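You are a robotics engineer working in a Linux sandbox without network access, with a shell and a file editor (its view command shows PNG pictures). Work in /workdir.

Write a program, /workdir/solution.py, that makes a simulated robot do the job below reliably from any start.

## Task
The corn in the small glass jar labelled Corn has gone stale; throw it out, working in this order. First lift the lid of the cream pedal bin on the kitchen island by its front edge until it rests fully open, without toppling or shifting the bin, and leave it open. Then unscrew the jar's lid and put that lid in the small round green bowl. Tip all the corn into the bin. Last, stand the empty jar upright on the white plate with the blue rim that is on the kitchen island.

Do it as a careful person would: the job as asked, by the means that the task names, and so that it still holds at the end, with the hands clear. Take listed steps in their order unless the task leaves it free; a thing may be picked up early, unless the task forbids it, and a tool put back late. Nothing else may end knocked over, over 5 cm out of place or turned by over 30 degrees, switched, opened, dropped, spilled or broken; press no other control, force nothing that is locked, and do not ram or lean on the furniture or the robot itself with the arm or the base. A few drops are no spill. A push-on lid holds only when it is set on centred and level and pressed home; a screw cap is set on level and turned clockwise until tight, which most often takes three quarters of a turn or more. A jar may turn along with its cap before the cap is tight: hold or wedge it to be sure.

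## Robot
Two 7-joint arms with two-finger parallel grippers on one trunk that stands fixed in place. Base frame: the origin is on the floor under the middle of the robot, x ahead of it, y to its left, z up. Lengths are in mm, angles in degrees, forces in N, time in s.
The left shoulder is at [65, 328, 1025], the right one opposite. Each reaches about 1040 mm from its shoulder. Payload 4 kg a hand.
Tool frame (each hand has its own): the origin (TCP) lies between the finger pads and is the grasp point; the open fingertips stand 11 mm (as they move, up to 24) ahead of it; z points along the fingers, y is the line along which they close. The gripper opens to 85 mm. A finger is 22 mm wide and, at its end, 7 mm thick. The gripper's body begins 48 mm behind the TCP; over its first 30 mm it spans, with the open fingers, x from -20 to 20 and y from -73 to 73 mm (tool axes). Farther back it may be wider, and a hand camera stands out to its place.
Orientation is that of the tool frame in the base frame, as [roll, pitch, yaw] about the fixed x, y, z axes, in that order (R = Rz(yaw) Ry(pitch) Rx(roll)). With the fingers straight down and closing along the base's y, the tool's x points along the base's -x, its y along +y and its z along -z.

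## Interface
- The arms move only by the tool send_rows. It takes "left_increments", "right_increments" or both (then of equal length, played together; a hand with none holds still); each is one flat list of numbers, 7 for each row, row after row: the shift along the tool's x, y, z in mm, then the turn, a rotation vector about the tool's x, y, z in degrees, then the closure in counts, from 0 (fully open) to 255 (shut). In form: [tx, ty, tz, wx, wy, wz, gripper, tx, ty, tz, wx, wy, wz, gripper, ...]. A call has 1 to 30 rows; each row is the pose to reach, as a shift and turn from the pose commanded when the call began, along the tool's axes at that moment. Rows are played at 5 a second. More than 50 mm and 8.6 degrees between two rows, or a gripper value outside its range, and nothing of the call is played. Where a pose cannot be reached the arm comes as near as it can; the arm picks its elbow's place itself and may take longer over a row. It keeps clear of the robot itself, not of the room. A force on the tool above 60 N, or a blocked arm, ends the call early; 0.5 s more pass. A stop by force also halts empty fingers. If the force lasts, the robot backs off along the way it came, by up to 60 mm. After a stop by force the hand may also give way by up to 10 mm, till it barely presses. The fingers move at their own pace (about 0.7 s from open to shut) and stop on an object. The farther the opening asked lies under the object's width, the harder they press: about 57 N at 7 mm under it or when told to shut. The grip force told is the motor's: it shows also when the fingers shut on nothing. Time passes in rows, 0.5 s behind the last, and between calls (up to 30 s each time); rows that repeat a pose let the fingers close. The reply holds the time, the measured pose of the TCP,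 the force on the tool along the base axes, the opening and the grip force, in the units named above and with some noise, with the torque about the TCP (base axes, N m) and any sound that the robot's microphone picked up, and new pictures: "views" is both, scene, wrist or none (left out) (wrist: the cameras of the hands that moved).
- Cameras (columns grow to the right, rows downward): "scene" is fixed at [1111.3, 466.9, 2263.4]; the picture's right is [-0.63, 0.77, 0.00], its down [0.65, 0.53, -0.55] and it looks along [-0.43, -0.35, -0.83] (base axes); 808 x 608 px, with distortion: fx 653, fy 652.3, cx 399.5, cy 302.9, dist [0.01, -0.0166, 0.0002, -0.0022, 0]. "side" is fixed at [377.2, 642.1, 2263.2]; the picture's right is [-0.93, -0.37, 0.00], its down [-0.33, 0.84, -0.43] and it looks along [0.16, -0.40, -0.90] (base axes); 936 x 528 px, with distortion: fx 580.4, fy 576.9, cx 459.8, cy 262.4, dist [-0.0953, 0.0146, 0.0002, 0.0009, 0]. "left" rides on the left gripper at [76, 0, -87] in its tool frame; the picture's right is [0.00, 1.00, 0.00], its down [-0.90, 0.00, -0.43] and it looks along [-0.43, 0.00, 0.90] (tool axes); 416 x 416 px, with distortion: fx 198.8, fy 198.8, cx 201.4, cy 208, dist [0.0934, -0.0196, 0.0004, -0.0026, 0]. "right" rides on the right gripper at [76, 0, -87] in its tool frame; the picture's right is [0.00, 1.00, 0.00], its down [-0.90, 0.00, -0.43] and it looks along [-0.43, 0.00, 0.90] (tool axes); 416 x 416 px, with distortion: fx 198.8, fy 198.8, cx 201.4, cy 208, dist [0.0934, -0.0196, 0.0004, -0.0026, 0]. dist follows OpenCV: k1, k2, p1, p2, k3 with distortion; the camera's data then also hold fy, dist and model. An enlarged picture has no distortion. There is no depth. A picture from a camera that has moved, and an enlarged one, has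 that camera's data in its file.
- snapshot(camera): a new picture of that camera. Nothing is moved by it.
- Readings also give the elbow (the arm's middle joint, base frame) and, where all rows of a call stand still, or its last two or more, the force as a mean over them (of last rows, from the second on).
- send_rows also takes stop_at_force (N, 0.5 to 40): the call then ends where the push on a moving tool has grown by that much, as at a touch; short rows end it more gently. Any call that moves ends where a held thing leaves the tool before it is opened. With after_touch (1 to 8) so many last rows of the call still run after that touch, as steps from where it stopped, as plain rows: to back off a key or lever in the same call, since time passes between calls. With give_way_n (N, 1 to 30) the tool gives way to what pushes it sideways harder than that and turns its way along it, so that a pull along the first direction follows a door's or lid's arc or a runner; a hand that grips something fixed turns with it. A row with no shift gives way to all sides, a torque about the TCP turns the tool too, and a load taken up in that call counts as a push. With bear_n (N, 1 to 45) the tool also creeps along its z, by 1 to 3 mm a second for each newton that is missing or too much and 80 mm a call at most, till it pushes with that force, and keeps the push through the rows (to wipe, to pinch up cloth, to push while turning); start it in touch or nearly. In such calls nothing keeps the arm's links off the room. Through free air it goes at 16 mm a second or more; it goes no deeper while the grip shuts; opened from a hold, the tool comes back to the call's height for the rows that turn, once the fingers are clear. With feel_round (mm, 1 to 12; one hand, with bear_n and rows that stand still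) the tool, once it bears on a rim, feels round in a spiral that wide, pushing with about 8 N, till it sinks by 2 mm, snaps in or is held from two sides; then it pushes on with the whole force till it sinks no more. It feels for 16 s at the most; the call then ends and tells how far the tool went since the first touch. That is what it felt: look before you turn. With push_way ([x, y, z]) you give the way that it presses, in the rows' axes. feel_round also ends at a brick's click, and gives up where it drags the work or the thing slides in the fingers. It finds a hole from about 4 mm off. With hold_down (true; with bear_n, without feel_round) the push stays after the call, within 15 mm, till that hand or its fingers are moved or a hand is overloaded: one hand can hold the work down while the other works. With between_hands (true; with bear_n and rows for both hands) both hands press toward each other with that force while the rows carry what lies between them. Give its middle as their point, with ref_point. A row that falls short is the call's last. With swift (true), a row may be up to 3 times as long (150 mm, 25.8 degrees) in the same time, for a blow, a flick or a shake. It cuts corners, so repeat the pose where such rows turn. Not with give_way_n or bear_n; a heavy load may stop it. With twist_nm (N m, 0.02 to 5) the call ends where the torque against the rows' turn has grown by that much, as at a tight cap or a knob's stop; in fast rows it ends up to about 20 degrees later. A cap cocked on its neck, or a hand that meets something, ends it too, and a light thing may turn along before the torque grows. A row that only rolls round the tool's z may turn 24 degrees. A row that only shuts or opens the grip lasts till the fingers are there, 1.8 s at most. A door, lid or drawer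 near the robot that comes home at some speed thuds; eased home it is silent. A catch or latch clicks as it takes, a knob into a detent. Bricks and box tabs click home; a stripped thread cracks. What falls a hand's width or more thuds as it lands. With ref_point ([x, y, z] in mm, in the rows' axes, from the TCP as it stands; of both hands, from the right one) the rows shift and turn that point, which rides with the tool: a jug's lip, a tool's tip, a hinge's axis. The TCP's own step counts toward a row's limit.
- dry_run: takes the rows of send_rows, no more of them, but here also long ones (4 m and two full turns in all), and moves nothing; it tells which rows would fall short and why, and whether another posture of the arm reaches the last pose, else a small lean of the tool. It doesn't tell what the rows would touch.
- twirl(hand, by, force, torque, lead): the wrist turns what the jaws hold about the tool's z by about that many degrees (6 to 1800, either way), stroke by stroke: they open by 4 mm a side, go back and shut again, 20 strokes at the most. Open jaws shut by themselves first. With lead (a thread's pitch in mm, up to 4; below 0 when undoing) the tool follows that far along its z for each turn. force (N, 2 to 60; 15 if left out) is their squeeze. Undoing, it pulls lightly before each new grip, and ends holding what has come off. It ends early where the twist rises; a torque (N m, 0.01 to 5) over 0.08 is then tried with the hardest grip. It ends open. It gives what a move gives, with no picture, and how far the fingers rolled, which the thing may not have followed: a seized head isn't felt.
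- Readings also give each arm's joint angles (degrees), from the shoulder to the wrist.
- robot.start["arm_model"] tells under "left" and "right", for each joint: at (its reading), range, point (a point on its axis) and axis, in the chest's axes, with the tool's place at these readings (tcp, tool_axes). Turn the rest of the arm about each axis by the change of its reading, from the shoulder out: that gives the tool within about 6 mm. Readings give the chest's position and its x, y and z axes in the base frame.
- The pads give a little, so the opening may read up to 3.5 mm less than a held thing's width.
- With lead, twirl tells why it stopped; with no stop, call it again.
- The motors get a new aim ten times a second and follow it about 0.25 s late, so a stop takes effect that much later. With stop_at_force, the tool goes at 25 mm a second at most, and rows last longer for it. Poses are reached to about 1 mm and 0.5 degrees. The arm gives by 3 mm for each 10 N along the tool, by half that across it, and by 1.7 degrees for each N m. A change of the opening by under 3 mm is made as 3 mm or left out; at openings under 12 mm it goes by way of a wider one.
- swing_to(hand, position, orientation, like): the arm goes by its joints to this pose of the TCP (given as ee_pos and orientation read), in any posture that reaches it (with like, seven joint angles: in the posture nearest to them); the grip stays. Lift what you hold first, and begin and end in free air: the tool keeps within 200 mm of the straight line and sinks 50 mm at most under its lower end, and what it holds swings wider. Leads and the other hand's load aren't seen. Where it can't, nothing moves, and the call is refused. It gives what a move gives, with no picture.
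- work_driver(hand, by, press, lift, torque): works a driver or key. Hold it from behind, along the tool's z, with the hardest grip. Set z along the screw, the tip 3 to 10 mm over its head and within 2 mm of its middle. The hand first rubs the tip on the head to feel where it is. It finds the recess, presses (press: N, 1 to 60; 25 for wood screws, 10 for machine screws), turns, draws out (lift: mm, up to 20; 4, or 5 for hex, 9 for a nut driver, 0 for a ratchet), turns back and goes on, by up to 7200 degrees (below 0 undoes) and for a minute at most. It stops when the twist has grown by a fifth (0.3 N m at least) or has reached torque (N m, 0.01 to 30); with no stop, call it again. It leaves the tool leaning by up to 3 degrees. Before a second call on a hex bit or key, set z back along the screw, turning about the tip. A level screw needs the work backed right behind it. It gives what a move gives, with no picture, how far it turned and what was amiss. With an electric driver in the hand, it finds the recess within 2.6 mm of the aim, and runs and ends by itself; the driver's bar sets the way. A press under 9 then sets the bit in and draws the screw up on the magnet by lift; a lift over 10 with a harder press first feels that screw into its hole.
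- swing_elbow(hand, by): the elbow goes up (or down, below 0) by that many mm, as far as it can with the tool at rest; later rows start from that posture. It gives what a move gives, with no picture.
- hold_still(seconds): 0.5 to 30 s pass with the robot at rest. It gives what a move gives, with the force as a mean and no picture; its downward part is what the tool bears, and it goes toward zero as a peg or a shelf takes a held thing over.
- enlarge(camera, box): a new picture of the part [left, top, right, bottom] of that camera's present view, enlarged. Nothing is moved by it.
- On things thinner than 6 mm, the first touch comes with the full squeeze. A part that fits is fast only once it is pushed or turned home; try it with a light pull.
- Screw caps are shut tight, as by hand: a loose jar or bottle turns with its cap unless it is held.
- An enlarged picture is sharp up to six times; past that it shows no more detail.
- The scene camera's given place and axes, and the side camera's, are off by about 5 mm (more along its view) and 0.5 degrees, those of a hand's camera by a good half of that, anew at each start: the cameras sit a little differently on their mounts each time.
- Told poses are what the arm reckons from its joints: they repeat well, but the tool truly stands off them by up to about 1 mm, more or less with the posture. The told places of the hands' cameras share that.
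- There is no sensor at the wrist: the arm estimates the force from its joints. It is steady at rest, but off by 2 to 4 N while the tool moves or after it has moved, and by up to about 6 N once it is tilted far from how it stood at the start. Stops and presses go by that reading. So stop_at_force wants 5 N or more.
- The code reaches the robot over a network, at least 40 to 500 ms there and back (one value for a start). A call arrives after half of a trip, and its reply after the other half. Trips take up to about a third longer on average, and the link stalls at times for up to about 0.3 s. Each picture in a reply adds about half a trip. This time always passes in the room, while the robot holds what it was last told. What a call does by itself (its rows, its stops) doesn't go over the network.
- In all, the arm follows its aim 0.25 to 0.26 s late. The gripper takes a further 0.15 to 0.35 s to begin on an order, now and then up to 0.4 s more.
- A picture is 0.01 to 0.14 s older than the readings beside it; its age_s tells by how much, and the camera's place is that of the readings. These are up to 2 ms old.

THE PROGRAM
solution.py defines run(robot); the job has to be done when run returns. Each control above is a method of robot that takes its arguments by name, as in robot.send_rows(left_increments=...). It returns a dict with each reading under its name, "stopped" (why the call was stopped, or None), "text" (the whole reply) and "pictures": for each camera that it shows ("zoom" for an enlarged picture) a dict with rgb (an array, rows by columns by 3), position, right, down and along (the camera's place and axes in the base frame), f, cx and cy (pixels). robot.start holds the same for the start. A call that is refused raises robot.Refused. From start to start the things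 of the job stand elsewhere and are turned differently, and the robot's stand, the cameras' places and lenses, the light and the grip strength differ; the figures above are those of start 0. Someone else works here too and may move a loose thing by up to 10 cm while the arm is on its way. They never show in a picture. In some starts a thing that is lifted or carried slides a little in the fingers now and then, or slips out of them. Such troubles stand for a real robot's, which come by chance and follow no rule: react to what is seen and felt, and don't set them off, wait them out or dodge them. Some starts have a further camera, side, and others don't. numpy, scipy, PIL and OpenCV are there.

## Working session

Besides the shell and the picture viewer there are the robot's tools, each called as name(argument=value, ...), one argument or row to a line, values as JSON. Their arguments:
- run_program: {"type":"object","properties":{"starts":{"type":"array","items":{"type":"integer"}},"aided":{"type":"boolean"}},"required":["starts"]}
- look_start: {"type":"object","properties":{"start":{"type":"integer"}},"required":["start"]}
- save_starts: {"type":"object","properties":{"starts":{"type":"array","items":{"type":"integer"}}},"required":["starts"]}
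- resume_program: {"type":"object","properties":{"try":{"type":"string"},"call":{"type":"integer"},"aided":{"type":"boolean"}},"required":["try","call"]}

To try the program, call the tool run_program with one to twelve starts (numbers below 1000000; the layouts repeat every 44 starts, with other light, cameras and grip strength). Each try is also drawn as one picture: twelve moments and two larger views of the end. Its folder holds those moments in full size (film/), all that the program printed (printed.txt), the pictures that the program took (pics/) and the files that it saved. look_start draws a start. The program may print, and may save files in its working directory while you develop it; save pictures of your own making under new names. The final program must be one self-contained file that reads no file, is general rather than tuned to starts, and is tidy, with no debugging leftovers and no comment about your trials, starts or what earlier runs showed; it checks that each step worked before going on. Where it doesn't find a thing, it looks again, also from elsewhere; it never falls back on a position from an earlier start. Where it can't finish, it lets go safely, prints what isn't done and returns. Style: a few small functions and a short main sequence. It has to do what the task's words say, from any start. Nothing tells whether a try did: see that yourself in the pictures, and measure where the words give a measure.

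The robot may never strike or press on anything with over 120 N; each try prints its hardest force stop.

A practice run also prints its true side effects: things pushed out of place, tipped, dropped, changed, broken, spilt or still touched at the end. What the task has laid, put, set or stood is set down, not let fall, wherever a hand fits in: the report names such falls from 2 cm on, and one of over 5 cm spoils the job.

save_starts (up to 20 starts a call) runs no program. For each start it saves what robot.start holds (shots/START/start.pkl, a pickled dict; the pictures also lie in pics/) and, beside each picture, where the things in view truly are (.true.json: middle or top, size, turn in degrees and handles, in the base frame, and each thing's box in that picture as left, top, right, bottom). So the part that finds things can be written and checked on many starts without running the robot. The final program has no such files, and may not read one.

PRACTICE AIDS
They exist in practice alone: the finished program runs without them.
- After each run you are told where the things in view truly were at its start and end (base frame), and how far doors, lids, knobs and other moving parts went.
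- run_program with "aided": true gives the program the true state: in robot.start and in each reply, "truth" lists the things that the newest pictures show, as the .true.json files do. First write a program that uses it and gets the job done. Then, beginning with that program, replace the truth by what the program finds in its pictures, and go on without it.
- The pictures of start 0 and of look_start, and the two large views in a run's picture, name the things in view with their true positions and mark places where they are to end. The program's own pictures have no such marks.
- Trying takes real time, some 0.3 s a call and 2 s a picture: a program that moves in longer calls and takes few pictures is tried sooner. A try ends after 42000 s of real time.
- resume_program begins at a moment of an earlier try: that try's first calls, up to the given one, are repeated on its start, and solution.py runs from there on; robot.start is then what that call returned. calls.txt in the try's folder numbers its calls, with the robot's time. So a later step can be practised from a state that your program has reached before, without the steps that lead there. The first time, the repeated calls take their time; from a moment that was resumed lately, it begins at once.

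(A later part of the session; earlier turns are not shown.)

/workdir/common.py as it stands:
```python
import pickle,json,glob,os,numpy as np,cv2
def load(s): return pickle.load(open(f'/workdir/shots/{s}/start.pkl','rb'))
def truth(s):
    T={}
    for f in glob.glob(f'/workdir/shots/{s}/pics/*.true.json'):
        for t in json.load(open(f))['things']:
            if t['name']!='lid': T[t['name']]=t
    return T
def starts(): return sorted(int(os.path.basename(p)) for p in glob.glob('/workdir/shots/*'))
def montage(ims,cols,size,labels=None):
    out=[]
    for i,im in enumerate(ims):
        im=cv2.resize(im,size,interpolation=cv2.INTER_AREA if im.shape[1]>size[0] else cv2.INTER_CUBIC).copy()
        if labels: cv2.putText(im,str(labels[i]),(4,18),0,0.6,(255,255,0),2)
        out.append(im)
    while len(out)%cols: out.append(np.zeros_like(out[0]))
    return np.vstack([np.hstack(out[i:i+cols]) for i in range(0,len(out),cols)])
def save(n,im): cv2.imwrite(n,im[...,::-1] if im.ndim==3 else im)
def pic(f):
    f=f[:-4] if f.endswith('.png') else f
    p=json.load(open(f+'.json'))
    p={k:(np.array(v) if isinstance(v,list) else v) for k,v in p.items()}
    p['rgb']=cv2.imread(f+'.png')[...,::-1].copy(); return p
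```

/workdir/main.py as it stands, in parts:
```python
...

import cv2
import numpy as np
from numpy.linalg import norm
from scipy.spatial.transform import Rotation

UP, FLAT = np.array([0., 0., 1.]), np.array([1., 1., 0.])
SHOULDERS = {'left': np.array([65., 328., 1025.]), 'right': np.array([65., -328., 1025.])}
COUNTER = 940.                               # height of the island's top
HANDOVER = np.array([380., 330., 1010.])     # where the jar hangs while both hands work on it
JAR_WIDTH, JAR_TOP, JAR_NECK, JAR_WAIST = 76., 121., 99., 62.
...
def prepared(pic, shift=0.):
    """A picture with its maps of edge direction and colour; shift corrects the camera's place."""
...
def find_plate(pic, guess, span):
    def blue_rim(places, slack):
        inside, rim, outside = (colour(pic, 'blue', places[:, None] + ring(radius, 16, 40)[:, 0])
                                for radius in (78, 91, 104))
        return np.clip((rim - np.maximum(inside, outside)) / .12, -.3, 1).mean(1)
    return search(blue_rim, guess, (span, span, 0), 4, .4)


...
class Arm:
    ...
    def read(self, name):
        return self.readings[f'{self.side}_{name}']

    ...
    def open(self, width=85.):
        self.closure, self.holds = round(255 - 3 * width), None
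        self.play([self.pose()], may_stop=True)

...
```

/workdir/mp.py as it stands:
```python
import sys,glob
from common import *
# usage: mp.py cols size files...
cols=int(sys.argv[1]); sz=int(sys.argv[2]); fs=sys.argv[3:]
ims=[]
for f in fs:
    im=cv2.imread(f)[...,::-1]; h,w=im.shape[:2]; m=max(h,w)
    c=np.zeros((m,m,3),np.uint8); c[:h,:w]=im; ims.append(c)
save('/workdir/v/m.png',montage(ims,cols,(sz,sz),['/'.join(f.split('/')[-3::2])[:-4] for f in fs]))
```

View /workdir/runs/023_start132/film.png

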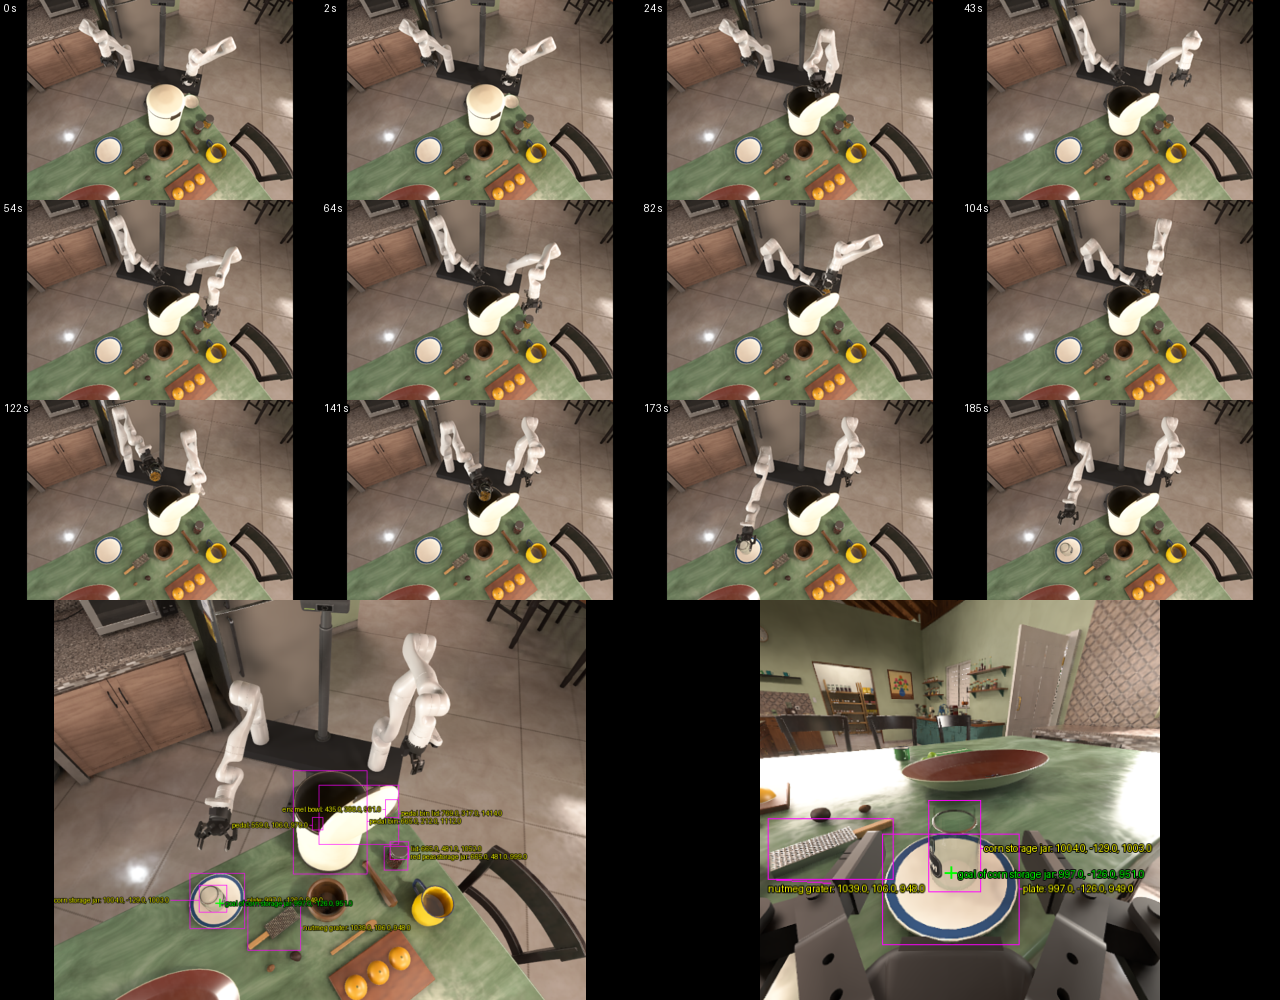

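run_program(
  starts=[167,168,169,170,172,174,175,135,138,142,143,144],
)

```text
start 167: the program ran to its end; ended at 182 s after 88 calls; force stops 0; side effects: none; picture: runs/024_start167/film.png
truly, at the start (base frame, mm): pedal bin lid middle [664.0, 211.0, 1303.0], turned to -0.0 degrees (shut 0.0, open 94.0); corn storage jar middle [654.0, 605.0, 999.0], turned -55.0 degrees; enamel bowl middle [453.0, 320.0, 961.0], turned -57.0 degrees; pedal bin middle [665.0, 212.0, 1112.0], turned -45.0 degrees; plate middle [875.0, -21.0, 949.0], turned 43.0 degrees; pedal middle [559.0, 106.0, 979.0], turned to -0.0 degrees (shut 0.0, open 6.0); lid middle [665.0, 481.0, 1052.0], turned -55.0 degrees; red peas storage jar middle [665.0, 481.0, 999.0], turned -55.0 degrees; lid middle [654.0, 605.0, 1052.0], turned -55.0 degrees
truly, at the end (base frame, mm): pedal bin lid middle [769.0, 317.0, 1414.0], turned to 94.0 degrees (shut 0.0, open 94.0); corn storage jar middle [866.0, -24.0, 1003.0], turned -144.0 degrees; enamel bowl middle [455.0, 321.0, 961.0], turned -58.0 degrees; pedal bin middle [665.0, 212.0, 1112.0], turned -45.0 degrees; plate middle [875.0, -21.0, 949.0], turned 43.0 degrees; lid middle [454.0, 323.0, 953.0], turned -145.0 degrees; pedal middle [559.0, 106.0, 979.0], turned to -0.0 degrees (shut 0.0, open 6.0); lid middle [665.0, 481.0, 1052.0], turned -55.0 degrees; red peas storage jar middle [665.0, 481.0, 999.0], turned -55.0 degrees; nutmeg grater middle [1039.0, 106.0, 948.0], turned 143.0 degrees; wooden mortar middle [905.0, 269.0, 993.0], turned 135.0 degrees
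truly, parts that move: pedal bin lid turns from 0 (shut) to 94 (open) degrees: -0 at the start, -0 to 94 on the way, 94 at the end; pedal turns from 0 (shut) to 6 (open) degrees: -0 at the start, -0 to -0 on the way, -0 at the end

start 168: the program ran to its end; ended at 169 s after 88 calls; force stops 0; side effects: none; picture: runs/024_start168/film.png
truly, at the start (base frame, mm): pedal bin lid middle [664.0, 211.0, 1303.0], turned to -0.0 degrees (shut 0.0, open 94.0); corn storage jar middle [654.0, 605.0, 999.0], turned -55.0 degrees; enamel bowl middle [456.0, 391.0, 961.0], turned 106.0 degrees; pedal bin middle [665.0, 212.0, 1112.0], turned -45.0 degrees; plate middle [865.0, -25.0, 949.0], turned 58.0 degrees; pedal middle [559.0, 106.0, 979.0], turned to -0.0 degrees (shut 0.0, open 6.0); lid middle [665.0, 481.0, 1052.0], turned -55.0 degrees; red peas storage jar middle [665.0, 481.0, 999.0], turned -55.0 degrees; lid middle [654.0, 605.0, 1052.0], turned -55.0 degrees
truly, at the end (base frame, mm): pedal bin lid middle [769.0, 317.0, 1414.0], turned to 94.0 degrees (shut 0.0, open 94.0); corn storage jar middle [867.0, -26.0, 1003.0], turned -149.0 degrees; enamel bowl middle [457.0, 391.0, 961.0], turned 106.0 degrees; pedal bin middle [665.0, 212.0, 1112.0], turned -45.0 degrees; plate middle [865.0, -25.0, 949.0], turned 59.0 degrees; lid middle [457.0, 391.0, 953.0], turned -146.0 degrees; pedal middle [559.0, 106.0, 979.0], turned to -0.0 degrees (shut 0.0, open 6.0); lid middle [665.0, 481.0, 1052.0], turned -55.0 degrees; red peas storage jar middle [665.0, 481.0, 999.0], turned -55.0 degrees; nutmeg grater middle [1039.0, 106.0, 948.0], turned 143.0 degrees; wooden mortar middle [905.0, 269.0, 993.0], turned 135.0 degrees
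truly, parts that move: pedal bin lid turns from 0 (shut) to 94 (open) degrees: -0 at the start, -0 to 94 on the way, 94 at the end; pedal turns from 0 (shut) to 6 (open) degrees: -0 at the start, -0 to -0 on the way, -0 at the end

start 169: the program ran to its end; ended at 161 s after 86 calls; force stops 0; side effects: none; picture: runs/024_start169/film.png
truly, at the start (base frame, mm): pedal bin lid middle [699.0, 247.0, 1303.0], turned to -0.0 degrees (shut 0.0, open 94.0); corn storage jar middle [689.0, 640.0, 999.0], turned -55.0 degrees; enamel bowl middle [503.0, 414.0, 961.0], turned -133.0 degrees; pedal bin middle [700.0, 247.0, 1112.0], turned -45.0 degrees; plate middle [885.0, 65.0, 949.0], turned -131.0 degrees; pedal middle [594.0, 141.0, 979.0], turned to -0.0 degrees (shut 0.0, open 6.0); lid middle [700.0, 516.0, 1052.0], turned -55.0 degrees; red peas storage jar middle [700.0, 516.0, 999.0], turned -55.0 degrees; lid middle [689.0, 640.0, 1052.0], turned -55.0 degrees
truly, at the end (base frame, mm): pedal bin lid middle [805.0, 352.0, 1414.0], turned to 94.0 degrees (shut 0.0, open 94.0); corn storage jar middle [885.0, 64.0, 1003.0], turned -145.0 degrees; enamel bowl middle [503.0, 413.0, 961.0], turned -133.0 degrees; pedal bin middle [700.0, 247.0, 1112.0], turned -45.0 degrees; plate middle [885.0, 65.0, 949.0], turned -131.0 degrees; pedal middle [594.0, 141.0, 979.0], turned to -0.0 degrees (shut 0.0, open 6.0); lid middle [503.0, 412.0, 953.0], turned -147.0 degrees; wooden mortar middle [940.0, 304.0, 993.0], turned 135.0 degrees; lid middle [700.0, 516.0, 1052.0], turned -55.0 degrees; nutmeg grater middle [1075.0, 141.0, 948.0], turned 143.0 degrees; red peas storage jar middle [700.0, 516.0, 999.0], turned -55.0 degrees
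truly, parts that move: pedal bin lid turns from 0 (shut) to 94 (open) degrees: -0 at the start, -0 to 94 on the way, 94 at the end; pedal turns from 0 (shut) to 6 (open) degrees: -0 at the start, -0 to -0 on the way, -0 at the end

start 170: the program ran to its end; ended at 177 s after 86 calls; force stops 0; side effects: none; picture: runs/024_start170/film.png
truly, at the start (base frame, mm): pedal bin lid middle [699.0, 247.0, 1303.0], turned to -0.0 degrees (shut 0.0, open 94.0); corn storage jar middle [689.0, 640.0, 999.0], turned -55.0 degrees; enamel bowl middle [477.0, 370.0, 961.0], turned -43.0 degrees; pedal bin middle [700.0, 247.0, 1112.0], turned -45.0 degrees; plate middle [903.0, -30.0, 949.0], turned 147.0 degrees; pedal middle [594.0, 141.0, 979.0], turned to -0.0 degrees (shut 0.0, open 6.0); lid middle [700.0, 516.0, 1052.0], turned -55.0 degrees; red peas storage jar middle [700.0, 516.0, 999.0], turned -55.0 degrees; lid middle [689.0, 640.0, 1052.0], turned -55.0 degrees
truly, at the end (base frame, mm): pedal bin lid middle [805.0, 352.0, 1414.0], turned to 94.0 degrees (shut 0.0, open 94.0); corn storage jar middle [902.0, -31.0, 1003.0], turned -148.0 degrees; enamel bowl middle [478.0, 370.0, 961.0], turned -44.0 degrees; pedal bin middle [700.0, 247.0, 1112.0], turned -45.0 degrees; plate middle [903.0, -30.0, 949.0], turned 147.0 degrees; lid middle [478.0, 370.0, 953.0], turned -146.0 degrees; pedal middle [594.0, 141.0, 979.0], turned to -0.0 degrees (shut 0.0, open 6.0); lid middle [700.0, 516.0, 1052.0], turned -55.0 degrees; red peas storage jar middle [700.0, 516.0, 999.0], turned -55.0 degrees; nutmeg grater middle [1075.0, 141.0, 948.0], turned 143.0 degrees; wooden mortar middle [940.0, 304.0, 993.0], turned 135.0 degrees
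truly, parts that move: pedal bin lid turns from 0 (shut) to 94 (open) degrees: -0 at the start, -0 to 94 on the way, 94 at the end; pedal turns from 0 (shut) to 6 (open) degrees: -0 at the start, -0 to -0 on the way, -0 at the end

start 172: the program ran to its end; ended at 183 s after 88 calls; force stops 0; side effects: none; picture: runs/024_start172/film.png
truly, at the start (base frame, mm): pedal bin lid middle [699.0, 247.0, 1303.0], turned to -0.0 degrees (shut 0.0, open 94.0); corn storage jar middle [689.0, 640.0, 999.0], turned -55.0 degrees; enamel bowl middle [534.0, 426.0, 961.0], turned 51.0 degrees; pedal bin middle [700.0, 247.0, 1112.0], turned -45.0 degrees; plate middle [965.0, -56.0, 949.0], turned -12.0 degrees; pedal middle [594.0, 141.0, 979.0], turned to -0.0 degrees (shut 0.0, open 6.0); lid middle [700.0, 516.0, 1052.0], turned -55.0 degrees; red peas storage jar middle [700.0, 516.0, 999.0], turned -55.0 degrees; lid middle [689.0, 640.0, 1052.0], turned -55.0 degrees
truly, at the end (base frame, mm): pedal bin lid middle [805.0, 352.0, 1414.0], turned to 94.0 degrees (shut 0.0, open 94.0); corn storage jar middle [951.0, -63.0, 1003.0], turned -152.0 degrees; enamel bowl middle [535.0, 427.0, 961.0], turned 50.0 degrees; pedal bin middle [700.0, 247.0, 1112.0], turned -45.0 degrees; plate middle [954.0, -58.0, 949.0], turned -12.0 degrees; lid middle [535.0, 429.0, 953.0], turned -147.0 degrees; pedal middle [594.0, 141.0, 979.0], turned to -0.0 degrees (shut 0.0, open 6.0); lid middle [700.0, 516.0, 1052.0], turned -55.0 degrees; nutmeg grater middle [1075.0, 141.0, 948.0], turned 143.0 degrees; red peas storage jar middle [700.0, 516.0, 999.0], turned -55.0 degrees; wooden mortar middle [940.0, 304.0, 993.0], turned 135.0 degrees
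truly, parts that move: pedal bin lid turns from 0 (shut) to 94 (open) degrees: -0 at the start, -0 to 94 on the way, 94 at the end; pedal turns from 0 (shut) to 6 (open) degrees: -0 at the start, -0 to -0 on the way, -0 at the end

start 174: the program ran to its end; ended at 157 s after 88 calls; force stops 0; side effects: none; picture: runs/024_start174/film.png
truly, at the start (base frame, mm): pedal bin lid middle [664.0, 211.0, 1303.0], turned to -0.0 degrees (shut 0.0, open 94.0); corn storage jar middle [654.0, 605.0, 999.0], turned -55.0 degrees; enamel bowl middle [465.0, 354.0, 961.0], turned 40.0 degrees; pedal bin middle [665.0, 212.0, 1112.0], turned -45.0 degrees; plate middle [840.0, 16.0, 949.0], turned -35.0 degrees; pedal middle [559.0, 106.0, 979.0], turned to -0.0 degrees (shut 0.0, open 6.0); lid middle [665.0, 481.0, 1052.0], turned -55.0 degrees; red peas storage jar middle [665.0, 481.0, 999.0], turned -55.0 degrees; lid middle [654.0, 605.0, 1052.0], turned -55.0 degrees
truly, at the end (base frame, mm): pedal bin lid middle [769.0, 317.0, 1414.0], turned to 94.0 degrees (shut 0.0, open 94.0); corn storage jar middle [844.0, 14.0, 1003.0], turned -147.0 degrees; enamel bowl middle [466.0, 354.0, 961.0], turned 40.0 degrees; pedal bin middle [665.0, 212.0, 1112.0], turned -45.0 degrees; plate middle [840.0, 16.0, 949.0], turned -35.0 degrees; pedal middle [559.0, 106.0, 979.0], turned to -0.0 degrees (shut 0.0, open 6.0); lid middle [467.0, 353.0, 953.0], turned -144.0 degrees; lid middle [665.0, 481.0, 1052.0], turned -55.0 degrees; red peas storage jar middle [665.0, 481.0, 999.0], turned -55.0 degrees; wooden mortar middle [905.0, 269.0, 993.0], turned 135.0 degrees; nutmeg grater middle [1039.0, 106.0, 948.0], turned 143.0 degrees
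truly, parts that move: pedal bin lid turns from 0 (shut) to 94 (open) degrees: -0 at the start, -0 to 94 on the way, 94 at the end; pedal turns from 0 (shut) to 6 (open) degrees: -0 at the start, -0 to -0 on the way, -0 at the end

start 175: the program ran to its end; ended at 156 s after 88 calls; force stops 0; side effects: none; picture: runs/024_start175/film.png
truly, at the start (base frame, mm): pedal bin lid middle [699.0, 176.0, 1303.0], turned to -0.0 degrees (shut 0.0, open 94.0); corn storage jar middle [689.0, 569.0, 999.0], turned -55.0 degrees; enamel bowl middle [546.0, 348.0, 961.0], turned -35.0 degrees; pedal bin middle [700.0, 177.0, 1112.0], turned -45.0 degrees; plate middle [986.0, -100.0, 949.0], turned 56.0 degrees; lid middle [700.0, 445.0, 1052.0], turned -55.0 degrees; red peas storage jar middle [700.0, 445.0, 999.0], turned -55.0 degrees; pedal middle [594.0, 71.0, 979.0], turned to -0.0 degrees (shut 0.0, open 6.0); lid middle [689.0, 569.0, 1052.0], turned -55.0 degrees
truly, at the end (base frame, mm): pedal bin lid middle [805.0, 281.0, 1414.0], turned to 94.0 degrees (shut 0.0, open 94.0); corn storage jar middle [986.0, -100.0, 1003.0], turned -152.0 degrees; enamel bowl middle [546.0, 349.0, 961.0], turned -35.0 degrees; pedal bin middle [700.0, 177.0, 1112.0], turned -45.0 degrees; plate middle [986.0, -100.0, 949.0], turned 56.0 degrees; lid middle [547.0, 350.0, 953.0], turned -141.0 degrees; pedal middle [594.0, 71.0, 979.0], turned to -0.0 degrees (shut 0.0, open 6.0); nutmeg grater middle [1075.0, 71.0, 948.0], turned 143.0 degrees; lid middle [700.0, 445.0, 1052.0], turned -55.0 degrees; wooden mortar middle [940.0, 233.0, 993.0], turned 135.0 degrees; red peas storage jar middle [700.0, 445.0, 999.0], turned -55.0 degrees
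truly, parts that move: pedal bin lid turns from 0 (shut) to 94 (open) degrees: -0 at the start, -0 to 94 on the way, 94 at the end; pedal turns from 0 (shut) to 6 (open) degrees: -0 at the start, -0 to -0 on the way, -0 at the end

start 135: the program ran to its end; ended at 152 s after 86 calls; force stops 0; side effects: none; picture: runs/024_start135/film.png
truly, at the start (base frame, mm): pedal bin lid middle [699.0, 247.0, 1303.0], turned to -0.0 degrees (shut 0.0, open 94.0); corn storage jar middle [698.0, 653.0, 999.0], turned -44.0 degrees; enamel bowl middle [443.0, 394.0, 961.0], turned 133.0 degrees; pedal bin middle [700.0, 247.0, 1112.0], turned -45.0 degrees; plate middle [897.0, 11.0, 949.0], turned -142.0 degrees; pedal middle [594.0, 141.0, 979.0], turned to -0.0 degrees (shut 0.0, open 6.0); lid middle [700.0, 516.0, 1052.0], turned -55.0 degrees; red peas storage jar middle [700.0, 516.0, 999.0], turned -55.0 degrees
truly, at the end (base frame, mm): pedal bin lid middle [805.0, 352.0, 1414.0], turned to 94.0 degrees (shut 0.0, open 94.0); corn storage jar middle [898.0, 10.0, 1003.0], turned -139.0 degrees; enamel bowl middle [444.0, 394.0, 961.0], turned 133.0 degrees; pedal bin middle [700.0, 247.0, 1112.0], turned -45.0 degrees; plate middle [897.0, 11.0, 949.0], turned -142.0 degrees; lid middle [445.0, 394.0, 953.0], turned -136.0 degrees; pedal middle [594.0, 141.0, 979.0], turned to -0.0 degrees (shut 0.0, open 6.0); lid middle [700.0, 516.0, 1052.0], turned -55.0 degrees; nutmeg grater middle [1075.0, 141.0, 948.0], turned 143.0 degrees; red peas storage jar middle [700.0, 516.0, 999.0], turned -55.0 degrees; wooden mortar middle [940.0, 304.0, 993.0], turned 135.0 degrees
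truly, parts that move: pedal bin lid turns from 0 (shut) to 94 (open) degrees: -0 at the start, -0 to 94 on the way, 94 at the end; pedal turns from 0 (shut) to 6 (open) degrees: -0 at the start, -0 to -0 on the way, -0 at the end; fifth stool seat turns from -175 (shut) to 175 (open) degrees: 86 at the start, 86 to 86 on the way, 86 at the end

start 138: the program ran to its end; ended at 170 s after 88 calls; force stops 0; side effects: none; picture: runs/024_start138/film.png
truly, at the start (base frame, mm): pedal bin lid middle [664.0, 282.0, 1303.0], turned to -0.0 degrees (shut 0.0, open 94.0); corn storage jar middle [654.0, 675.0, 999.0], turned -55.0 degrees; enamel bowl middle [515.0, 443.0, 961.0], turned 142.0 degrees; pedal bin middle [665.0, 283.0, 1112.0], turned -45.0 degrees; plate middle [923.0, -39.0, 949.0], turned 70.0 degrees; pedal middle [559.0, 177.0, 979.0], turned to -0.0 degrees (shut 0.0, open 6.0); lid middle [665.0, 552.0, 1052.0], turned -55.0 degrees; red peas storage jar middle [665.0, 552.0, 999.0], turned -55.0 degrees; lid middle [654.0, 675.0, 1052.0], turned -55.0 degrees
truly, at the end (base frame, mm): pedal bin lid middle [769.0, 387.0, 1414.0], turned to 94.0 degrees (shut 0.0, open 94.0); corn storage jar middle [921.0, -39.0, 1003.0], turned -156.0 degrees; enamel bowl middle [516.0, 443.0, 961.0], turned 142.0 degrees; pedal bin middle [665.0, 283.0, 1112.0], turned -45.0 degrees; plate middle [923.0, -39.0, 949.0], turned 70.0 degrees; lid middle [516.0, 442.0, 953.0], turned -150.0 degrees; lid middle [665.0, 552.0, 1052.0], turned -55.0 degrees; pedal middle [559.0, 177.0, 979.0], turned to -0.0 degrees (shut 0.0, open 6.0); red peas storage jar middle [665.0, 552.0, 999.0], turned -55.0 degrees; nutmeg grater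 middle [1039.0, 177.0, 948.0], turned 143.0 degrees
truly, parts that move: pedal bin lid turns from 0 (shut) to 94 (open) degrees: -0 at the start, -0 to 94 on the way, 94 at the end; pedal turns from 0 (shut) to 6 (open) degrees: -0 at the start, -0 to -0 on the way, -0 at the end

start 142: the program ran to its end; ended at 196 s after 102 calls; force stops 0; side effects: none; picture: runs/024_start142/film.png
truly, at the start (base frame, mm): pedal bin lid middle [664.0, 282.0, 1303.0], turned to -0.0 degrees (shut 0.0, open 94.0); corn storage jar middle [654.0, 675.0, 999.0], turned -55.0 degrees; enamel bowl middle [459.0, 467.0, 961.0], turned 52.0 degrees; pedal bin middle [665.0, 283.0, 1112.0], turned -45.0 degrees; plate middle [937.0, -36.0, 949.0], turned -118.0 degrees; pedal middle [559.0, 177.0, 979.0], turned to -0.0 degrees (shut 0.0, open 6.0); lid middle [665.0, 552.0, 1052.0], turned -55.0 degrees; red peas storage jar middle [665.0, 552.0, 999.0], turned -55.0 degrees; lid middle [654.0, 675.0, 1052.0], turned -55.0 degrees
truly, at the end (base frame, mm): pedal bin lid middle [769.0, 387.0, 1414.0], turned to 94.0 degrees (shut 0.0, open 94.0); corn storage jar middle [935.0, -35.0, 1003.0], turned -147.0 degrees; enamel bowl middle [460.0, 467.0, 961.0], turned 52.0 degrees; pedal bin middle [665.0, 283.0, 1112.0], turned -45.0 degrees; plate middle [937.0, -36.0, 949.0], turned -118.0 degrees; lid middle [461.0, 467.0, 953.0], turned -144.0 degrees; lid middle [665.0, 552.0, 1052.0], turned -55.0 degrees; pedal middle [559.0, 177.0, 979.0], turned to -0.0 degrees (shut 0.0, open 6.0); red peas storage jar middle [665.0, 552.0, 999.0], turned -55.0 degrees; nutmeg grater middle [1039.0, 177.0, 948.0], turned 143.0 degrees
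truly, parts that move: pedal bin lid turns from 0 (shut) to 94 (open) degrees: -0 at the start, -0 to 94 on the way, 94 at the end; pedal turns from 0 (shut) to 6 (open) degrees: -0 at the start, -0 to -0 on the way, -0 at the end; left island drawer slides from 0 (shut) to 343 (open) mm: 0 at the start, 0 to 0 on the way, 0 at the end

start 143: the program ran to its end; ended at 162 s after 86 calls; force stops 0; side effects: none; picture: runs/024_start143/film.png
truly, at the start (base frame, mm): pedal bin lid middle [699.0, 247.0, 1303.0], turned to -0.0 degrees (shut 0.0, open 94.0); corn storage jar middle [689.0, 640.0, 999.0], turned -55.0 degrees; enamel bowl middle [523.0, 382.0, 961.0], turned 37.0 degrees; pedal bin middle [700.0, 247.0, 1112.0], turned -45.0 degrees; plate middle [983.0, -98.0, 949.0], turned 32.0 degrees; pedal middle [594.0, 141.0, 979.0], turned to -0.0 degrees (shut 0.0, open 6.0); lid middle [700.0, 516.0, 1052.0], turned -55.0 degrees; red peas storage jar middle [700.0, 516.0, 999.0], turned -55.0 degrees; lid middle [689.0, 640.0, 1052.0], turned -55.0 degrees
truly, at the end (base frame, mm): pedal bin lid middle [805.0, 352.0, 1414.0], turned to 94.0 degrees (shut 0.0, open 94.0); corn storage jar middle [974.0, -104.0, 1003.0], turned -152.0 degrees; enamel bowl middle [523.0, 382.0, 961.0], turned 38.0 degrees; pedal bin middle [700.0, 247.0, 1112.0], turned -45.0 degrees; plate middle [983.0, -98.0, 949.0], turned 31.0 degrees; lid middle [522.0, 383.0, 953.0], turned -142.0 degrees; lid middle [700.0, 516.0, 1052.0], turned -55.0 degrees; pedal middle [594.0, 141.0, 979.0], turned to -0.0 degrees (shut 0.0, open 6.0); nutmeg grater middle [1075.0, 141.0, 948.0], turned 143.0 degrees; red peas storage jar middle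 [700.0, 516.0, 999.0], turned -55.0 degrees
truly, parts that move: pedal bin lid turns from 0 (shut) to 94 (open) degrees: -0 at the start, -0 to 94 on the way, 94 at the end; pedal turns from 0 (shut) to 6 (open) degrees: -0 at the start, -0 to -0 on the way, -0 at the end; left island drawer slides from 0 (shut) to 343 (open) mm: 0 at the start, 0 to 0 on the way, 0 at the end

start 144: the program ran to its end; ended at 185 s after 88 calls; force stops 0; side effects: none; picture: runs/024_start144/film.png
truly, at the start (base frame, mm): pedal bin lid middle [699.0, 176.0, 1303.0], turned to -0.0 degrees (shut 0.0, open 94.0); corn storage jar middle [689.0, 569.0, 999.0], turned -55.0 degrees; enamel bowl middle [505.0, 378.0, 961.0], turned 98.0 degrees; pedal bin middle [700.0, 177.0, 1112.0], turned -45.0 degrees; plate middle [888.0, -57.0, 949.0], turned 161.0 degrees; lid middle [700.0, 445.0, 1052.0], turned -55.0 degrees; red peas storage jar middle [700.0, 445.0, 999.0], turned -55.0 degrees; pedal middle [594.0, 71.0, 979.0], turned to -0.0 degrees (shut 0.0, open 6.0); lid middle [689.0, 569.0, 1052.0], turned -55.0 degrees
truly, at the end (base frame, mm): pedal bin lid middle [805.0, 281.0, 1414.0], turned to 94.0 degrees (shut 0.0, open 94.0); corn storage jar middle [884.0, -54.0, 1003.0], turned -147.0 degrees; enamel bowl middle [506.0, 378.0, 961.0], turned 99.0 degrees; pedal bin middle [700.0, 177.0, 1112.0], turned -45.0 degrees; plate middle [888.0, -57.0, 949.0], turned 161.0 degrees; pedal middle [594.0, 71.0, 979.0], turned to -0.0 degrees (shut 0.0, open 6.0); lid middle [506.0, 378.0, 953.0], turned -140.0 degrees; lid middle [700.0, 445.0, 1052.0], turned -55.0 degrees; red peas storage jar middle [700.0, 445.0, 999.0],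 turned -55.0 degrees; wooden mortar middle [940.0, 233.0, 993.0], turned 135.0 degrees; nutmeg grater middle [1075.0, 71.0, 948.0], turned 143.0 degrees
truly, parts that move: pedal bin lid turns from 0 (shut) to 94 (open) degrees: -0 at the start, -0 to 94 on the way, 94 at the end; pedal turns from 0 (shut) to 6 (open) degrees: -0 at the start, -0 to -0 on the way, -0 at the end
```

```bash
cd /workdir; cat runs/024_start*/printed.txt; cat > t30.py <<'E'
import sys,glob,json,numpy as np,cv2
import main as M
def load(f):
    d=json.load(open(f[:-4]+'.json')); d={k:(np.array(v) if isinstance(v,list) and k!='dist' else v) for k,v in d.items()}
    d['rgb']=cv2.imread(f)[...,::-1].copy(); return M.prepared(d)
for run,plate in (('024_start172',(965,-56)),('024_start143',(983,-98)),('024_start167',(875,-21))):
    print(run)
    fs=sorted(glob.glob(f'runs/{run}/pics/*_right.png'))[-7:]
    for f in sorted(glob.glob(f'runs/{run}/pics/*_scene.png'))+fs:
        p=load(f); pl,c=M.find_plate(p,np.array([*plate,940.]),120)
        print(' ',f.split('/')[-1],np.round(p['position']),'plate',pl.round(1),round(float(c),2))
E
python3 t30.py; tail -16 runs/024_start172/calls.txt | tr '\n' ';'; d=runs/024_start172/pics; python3 mp.py 4 400 $(ls $d/*_right.png | tail -8) $(ls runs/024_start143/pics/*_right.png | tail -4)
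```

```text
024_start172
  000_scene.png [ 723.  953. 1999.] plate [972.8 -52.8 940. ] 1.95
  001_scene.png [ 723.  953. 1999.] plate [972.8 -52.8 940. ] 1.95
  003_scene.png [ 723.  953. 1999.] plate [972.8 -52.8 940. ] 1.95
  091_right.png [ 632.  178. 1461.] plate [1072.   -12.2  940. ] 0.06
  094_right.png [ 775. -112. 1461.] plate [965.  -55.8 940. ] 0.55
  096_right.png [ 698. -137. 1148.] plate [961.2 -60.  940. ] 2.11
  098_right.png [ 784. -112. 1122.] plate [962.  -63.2 940. ] 1.41
  101_right.png [ 880.  -87. 1120.] plate [958.  -61.2 940. ] 0.72
  107_right.png [ 736. -129. 1186.] plate [951. -60. 940.] 2.32
  109_right.png [ 736. -129. 1185.] plate [951.  -60.2 940. ] 2.31
024_start143
  000_scene.png [ 872.  723. 2202.] plate [986.2 -93.8 940. ] 2.47
  001_scene.png [ 872.  723. 2202.] plate [986.2 -93.8 940. ] 2.47
  003_scene.png [ 872.  723. 2202.] plate [986.2 -93.8 940. ] 2.47
  088_right.png [ 628.  182. 1462.] plate [1051.5  -39.   940. ] 0.01
  091_right.png [ 786. -144. 1461.] plate [985.  -97.5 940. ] 0.32
  093_right.png [ 710. -165. 1154.] plate [981.2 -97.2 940. ] 1.92
  095_right.png [ 801. -145. 1129.] plate [983.5 -99.  940. ] 1.57
  098_right.png [ 900. -122. 1124.] plate [975.8 -97.5 940. ] 0.56
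  104_right.png [ 754. -158. 1187.] plate [982.2 -95.8 940. ] 2.28
  106_right.png [ 754. -158. 1187.] plate [982.  -95.2 940. ] 2.28
024_start167
  000_scene.png [ 750. -519. 2170.] plate [877.8 -21.2 940. ] 2.05
  001_scene.png [ 750. -519. 2170.] plate [876.8 -21.5 940. ] 2.06
  003_scene.png [ 750. -519. 2170.] plate [877.2 -21.5 940. ] 2.06
  091_right.png [ 603.  144. 1460.] plate [933.   72.2 940. ] 0.06
  094_right.png [ 686.  -95. 1462.] plate [871.8 -28.8 940. ] 0.53
  096_right.png [ 607. -126. 1153.] plate [870.8 -29.8 940. ] 1.9
  098_right.png [ 694.  -96. 1129.] plate [870.8 -29.8 940. ] 1.42
  101_right.png [ 786.  -58. 1123.] plate [868.5 -26.  940. ] 0.68
  107_right.png [ 646. -112. 1182.] plate [870.2 -32.  940. ] 2.25
  109_right.png [ 646. -112. 1182.] plate [870.2 -32.  940. ] 2.25
73 152.7 s snapshot;74 157.1 s send_rows;75 157.4 s snapshot;76 161.3 s send_rows;77 161.6 s snapshot;78 163.6 s send_rows;79 163.9 s snapshot;80 169.7 s send_rows;81 169.9 s snapshot;82 173.2 s send_rows;83 175.4 s send_rows;84 179.1 s send_rows;85 180.9 s send_rows;86 181.2 s snapshot;87 182.4 s send_rows;88 182.7 s snapshot;
```

View /workdir/v/m.png

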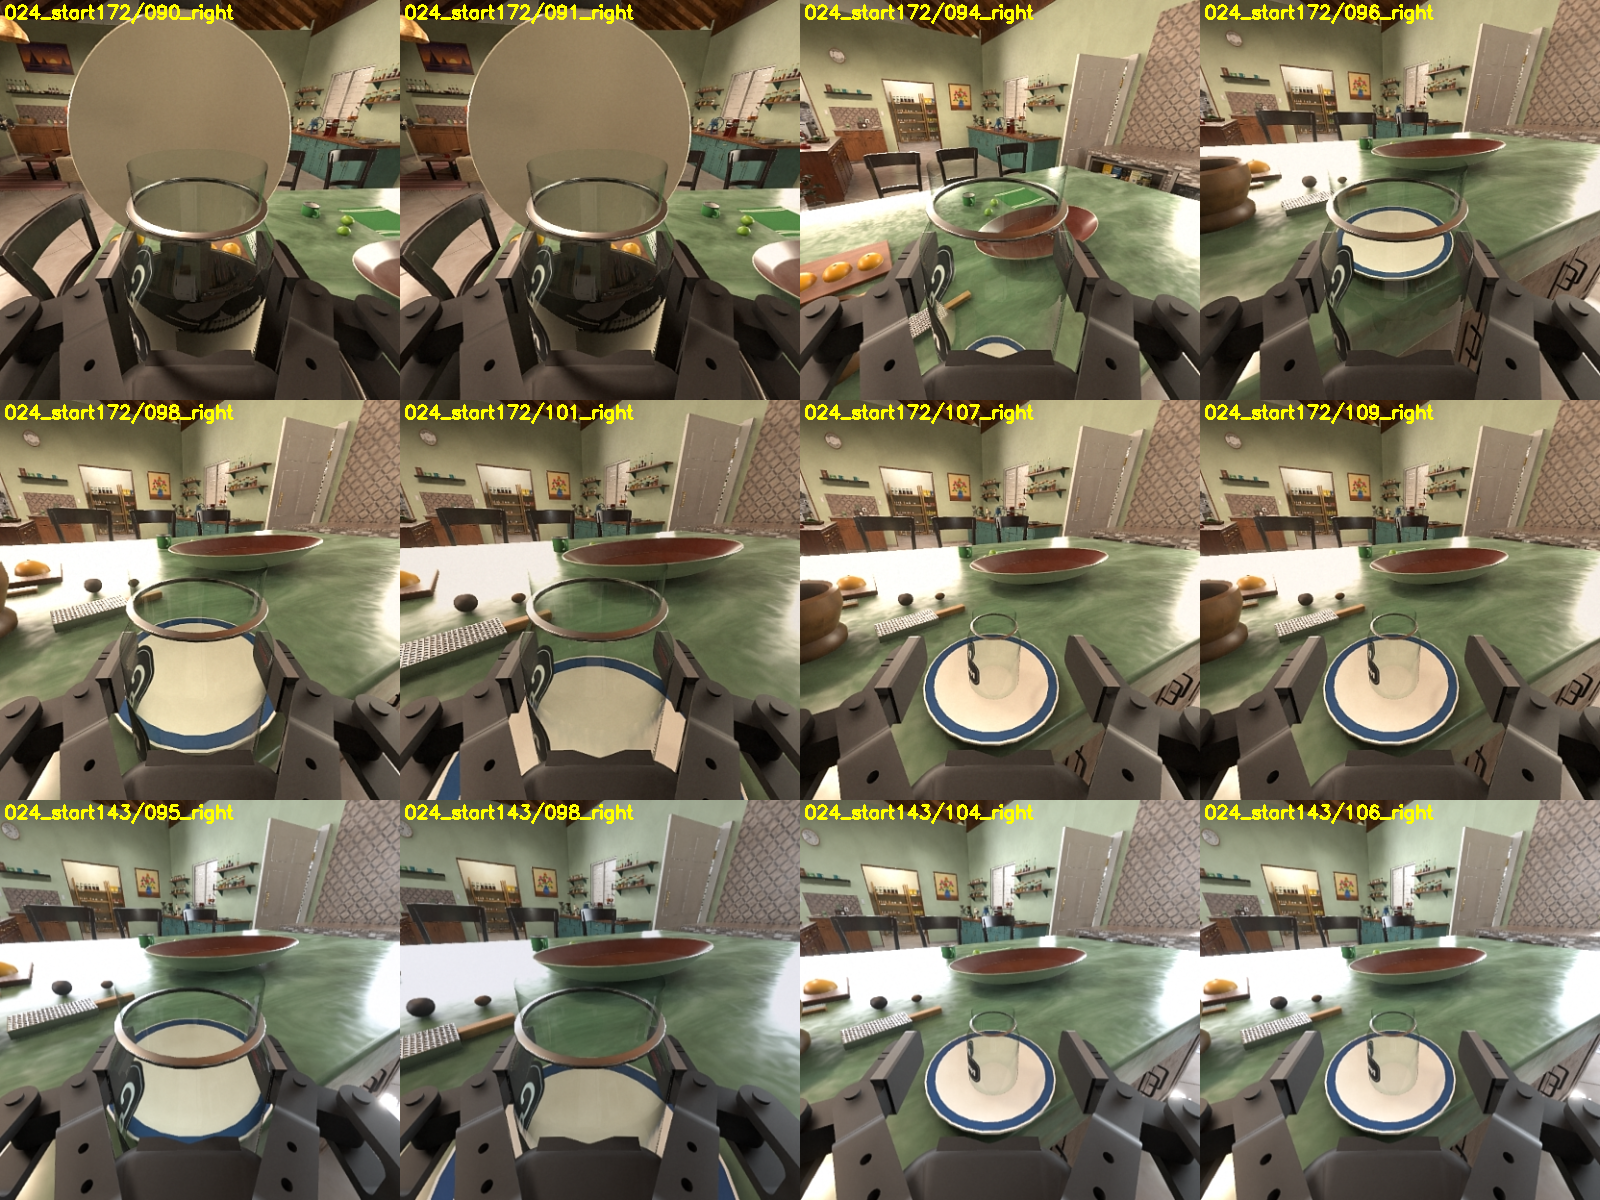

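```bash
cd /workdir; cp solution.py final_v3.py; cat > solution.py <<'E'
import numpy as np
from scipy.spatial.transform import Rotation
def run(robot):
    R=dict(robot.start)
    def pose(): return np.array(R['right_ee_pos']), Rotation.from_euler('xyz',R['right_orientation'],True).as_matrix()
    def show(tag,r):
        R.update(r)
        t=robot.snapshot(camera='scene').get('truth')
        t=t if isinstance(t,list) else t.get('things',t)
        s=[(x.get('name'),x.get('middle')) for x in t if isinstance(x,dict) and ('plate' in x.get('name','') or 'corn' in x.get('name',''))] if isinstance(t,list) else str(t)[:300]
        print(tag,r.get('stopped'),R['right_ee_pos'],R['right_orientation'],R['right_ft_force'],R['right_opening'],R['right_grasp_force'],R['clock'],R['right_elbow'],s)
    def go(offs,g,**k):
        p,a=pose()
        return robot.send_rows(right_increments=np.ravel([[*a.T@o,0,0,0,g] for o in offs]).tolist(),**k)
    UP=np.array([0,0,1.])
    show('begin',robot.start)
    show('lower',go([-55*UP*k/14 for k in range(1,15)],255,stop_at_force=6))
    show('open',go([0*UP],0))
    robot.enlarge(camera='scene',box=[0,0,100,100]) if 0 else None
    z=pose()[1][:,2]
    for k in range(5):
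        show('back',go([(-70*z+10*UP)/5],0))
    show('back2',go([(-80*z+90*UP)*k/9 for k in range(1,10)],0))
E
```

```text
(no output)
```

resume_program(
  try="024_start172",
  call=81,
  aided=true,
)

```text
start 172: the program ran to its end; ended at 189 s after 17 calls; force stops 0; side effects: none; picture: runs/025_start172/film.png
truly, at the start (base frame, mm): pedal bin lid middle [699.0, 247.0, 1303.0], turned to -0.0 degrees (shut 0.0, open 94.0); corn storage jar middle [689.0, 640.0, 999.0], turned -55.0 degrees; enamel bowl middle [534.0, 426.0, 961.0], turned 51.0 degrees; pedal bin middle [700.0, 247.0, 1112.0], turned -45.0 degrees; plate middle [965.0, -56.0, 949.0], turned -12.0 degrees; pedal middle [594.0, 141.0, 979.0], turned to -0.0 degrees (shut 0.0, open 6.0); lid middle [700.0, 516.0, 1052.0], turned -55.0 degrees; red peas storage jar middle [700.0, 516.0, 999.0], turned -55.0 degrees; lid middle [689.0, 640.0, 1052.0], turned -55.0 degrees
truly, at the end (base frame, mm): pedal bin lid middle [805.0, 352.0, 1414.0], turned to 94.0 degrees (shut 0.0, open 94.0); corn storage jar middle [956.0, -63.0, 1003.0], turned -153.0 degrees; enamel bowl middle [535.0, 427.0, 961.0], turned 50.0 degrees; pedal bin middle [700.0, 247.0, 1112.0], turned -45.0 degrees; plate middle [959.0, -59.0, 949.0], turned -13.0 degrees; lid middle [535.0, 429.0, 953.0], turned -147.0 degrees; pedal middle [594.0, 141.0, 979.0], turned to -0.0 degrees (shut 0.0, open 6.0); lid middle [700.0, 516.0, 1052.0], turned -55.0 degrees; nutmeg grater middle [1075.0, 141.0, 948.0], turned 143.0 degrees; red peas storage jar middle [700.0, 516.0, 999.0], turned -55.0 degrees; wooden mortar middle [940.0, 304.0, 993.0], turned 135.0 degrees
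truly, parts that move: pedal bin lid turns from 0 (shut) to 94 (open) degrees: -0 at the start, -0 to 94 on the way, 94 at the end; pedal turns from 0 (shut) to 6 (open) degrees: -0 at the start, -0 to -0 on the way, -0 at the end; left island drawer slides from 0 (shut) to 343 (open) mm: 0 at the start, 0 to 0 on the way, 0 at the end
begin None [962.2, -61.2, 1044.1] [-56.2, -89.8, -107.0] [0.2, -4.2, -1.6] 74.5 56.6 169.9 [404.0, -182.0, 1215.9] [('corn storage jar', None), ('plate', None)]
lower stopped in row 11 (right hand): the force on the tool changed by as much as was asked; the commanded pose now lies on the row's line, as far along as the tool got [962.6, -61.3, 1010.2] [-129.5, -89.9, -33.8] [0.5, -3.0, 1.1] 74.5 56.3 173.6 [413.0, -179.2, 1195.9] [('corn storage jar', None), ('plate', None)]
open None [961.8, -61.5, 1010.2] [-144.8, -90.0, -18.6] [0.7, -3.5, 4.2] 85.1 0.1 176.2 [413.0, -178.0, 1195.9] [('corn storage jar', None), ('plate', None)]
back None [948.9, -66.0, 1012.5] [10.8, -90.0, -174.1] [1.3, -2.3, 0.7] 85.1 0.0 178.5 [407.0, -178.0, 1207.1] [('corn storage jar', None), ('plate', None)]
back None [935.4, -69.7, 1013.5] [-169.7, -90.0, 6.4] [-0.2, -2.4, 2.2] 85.1 0.0 180.7 [400.9, -178.2, 1217.9] [('corn storage jar', None), ('plate', None)]
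back None [922.1, -73.6, 1015.3] [7.5, -90.0, -170.7] [1.3, -2.6, 1.0] 85.1 0.0 182.1 [396.1, -178.1, 1227.9] [('corn storage jar', None), ('plate', None)]
back None [908.6, -77.7, 1017.5] [9.7, -90.0, -172.9] [2.4, -1.8, 1.3] 85.1 0.0 183.6 [390.1, -178.7, 1238.1] [('corn storage jar', None), ('plate', None)]
back None [895.0, -82.1, 1019.1] [15.7, -90.0, -179.0] [1.7, -2.7, 1.5] 85.1 0.0 185.0 [384.1, -179.9, 1248.0] [('corn storage jar', None), ('plate', None)]
back2 None [818.5, -105.1, 1109.1] [-162.2, -90.0, -1.1] [1.1, -3.1, 2.2] 85.1 0.0 188.1 [310.0, -207.0, 1340.0] [('corn storage jar', None), ('plate', None)]
```

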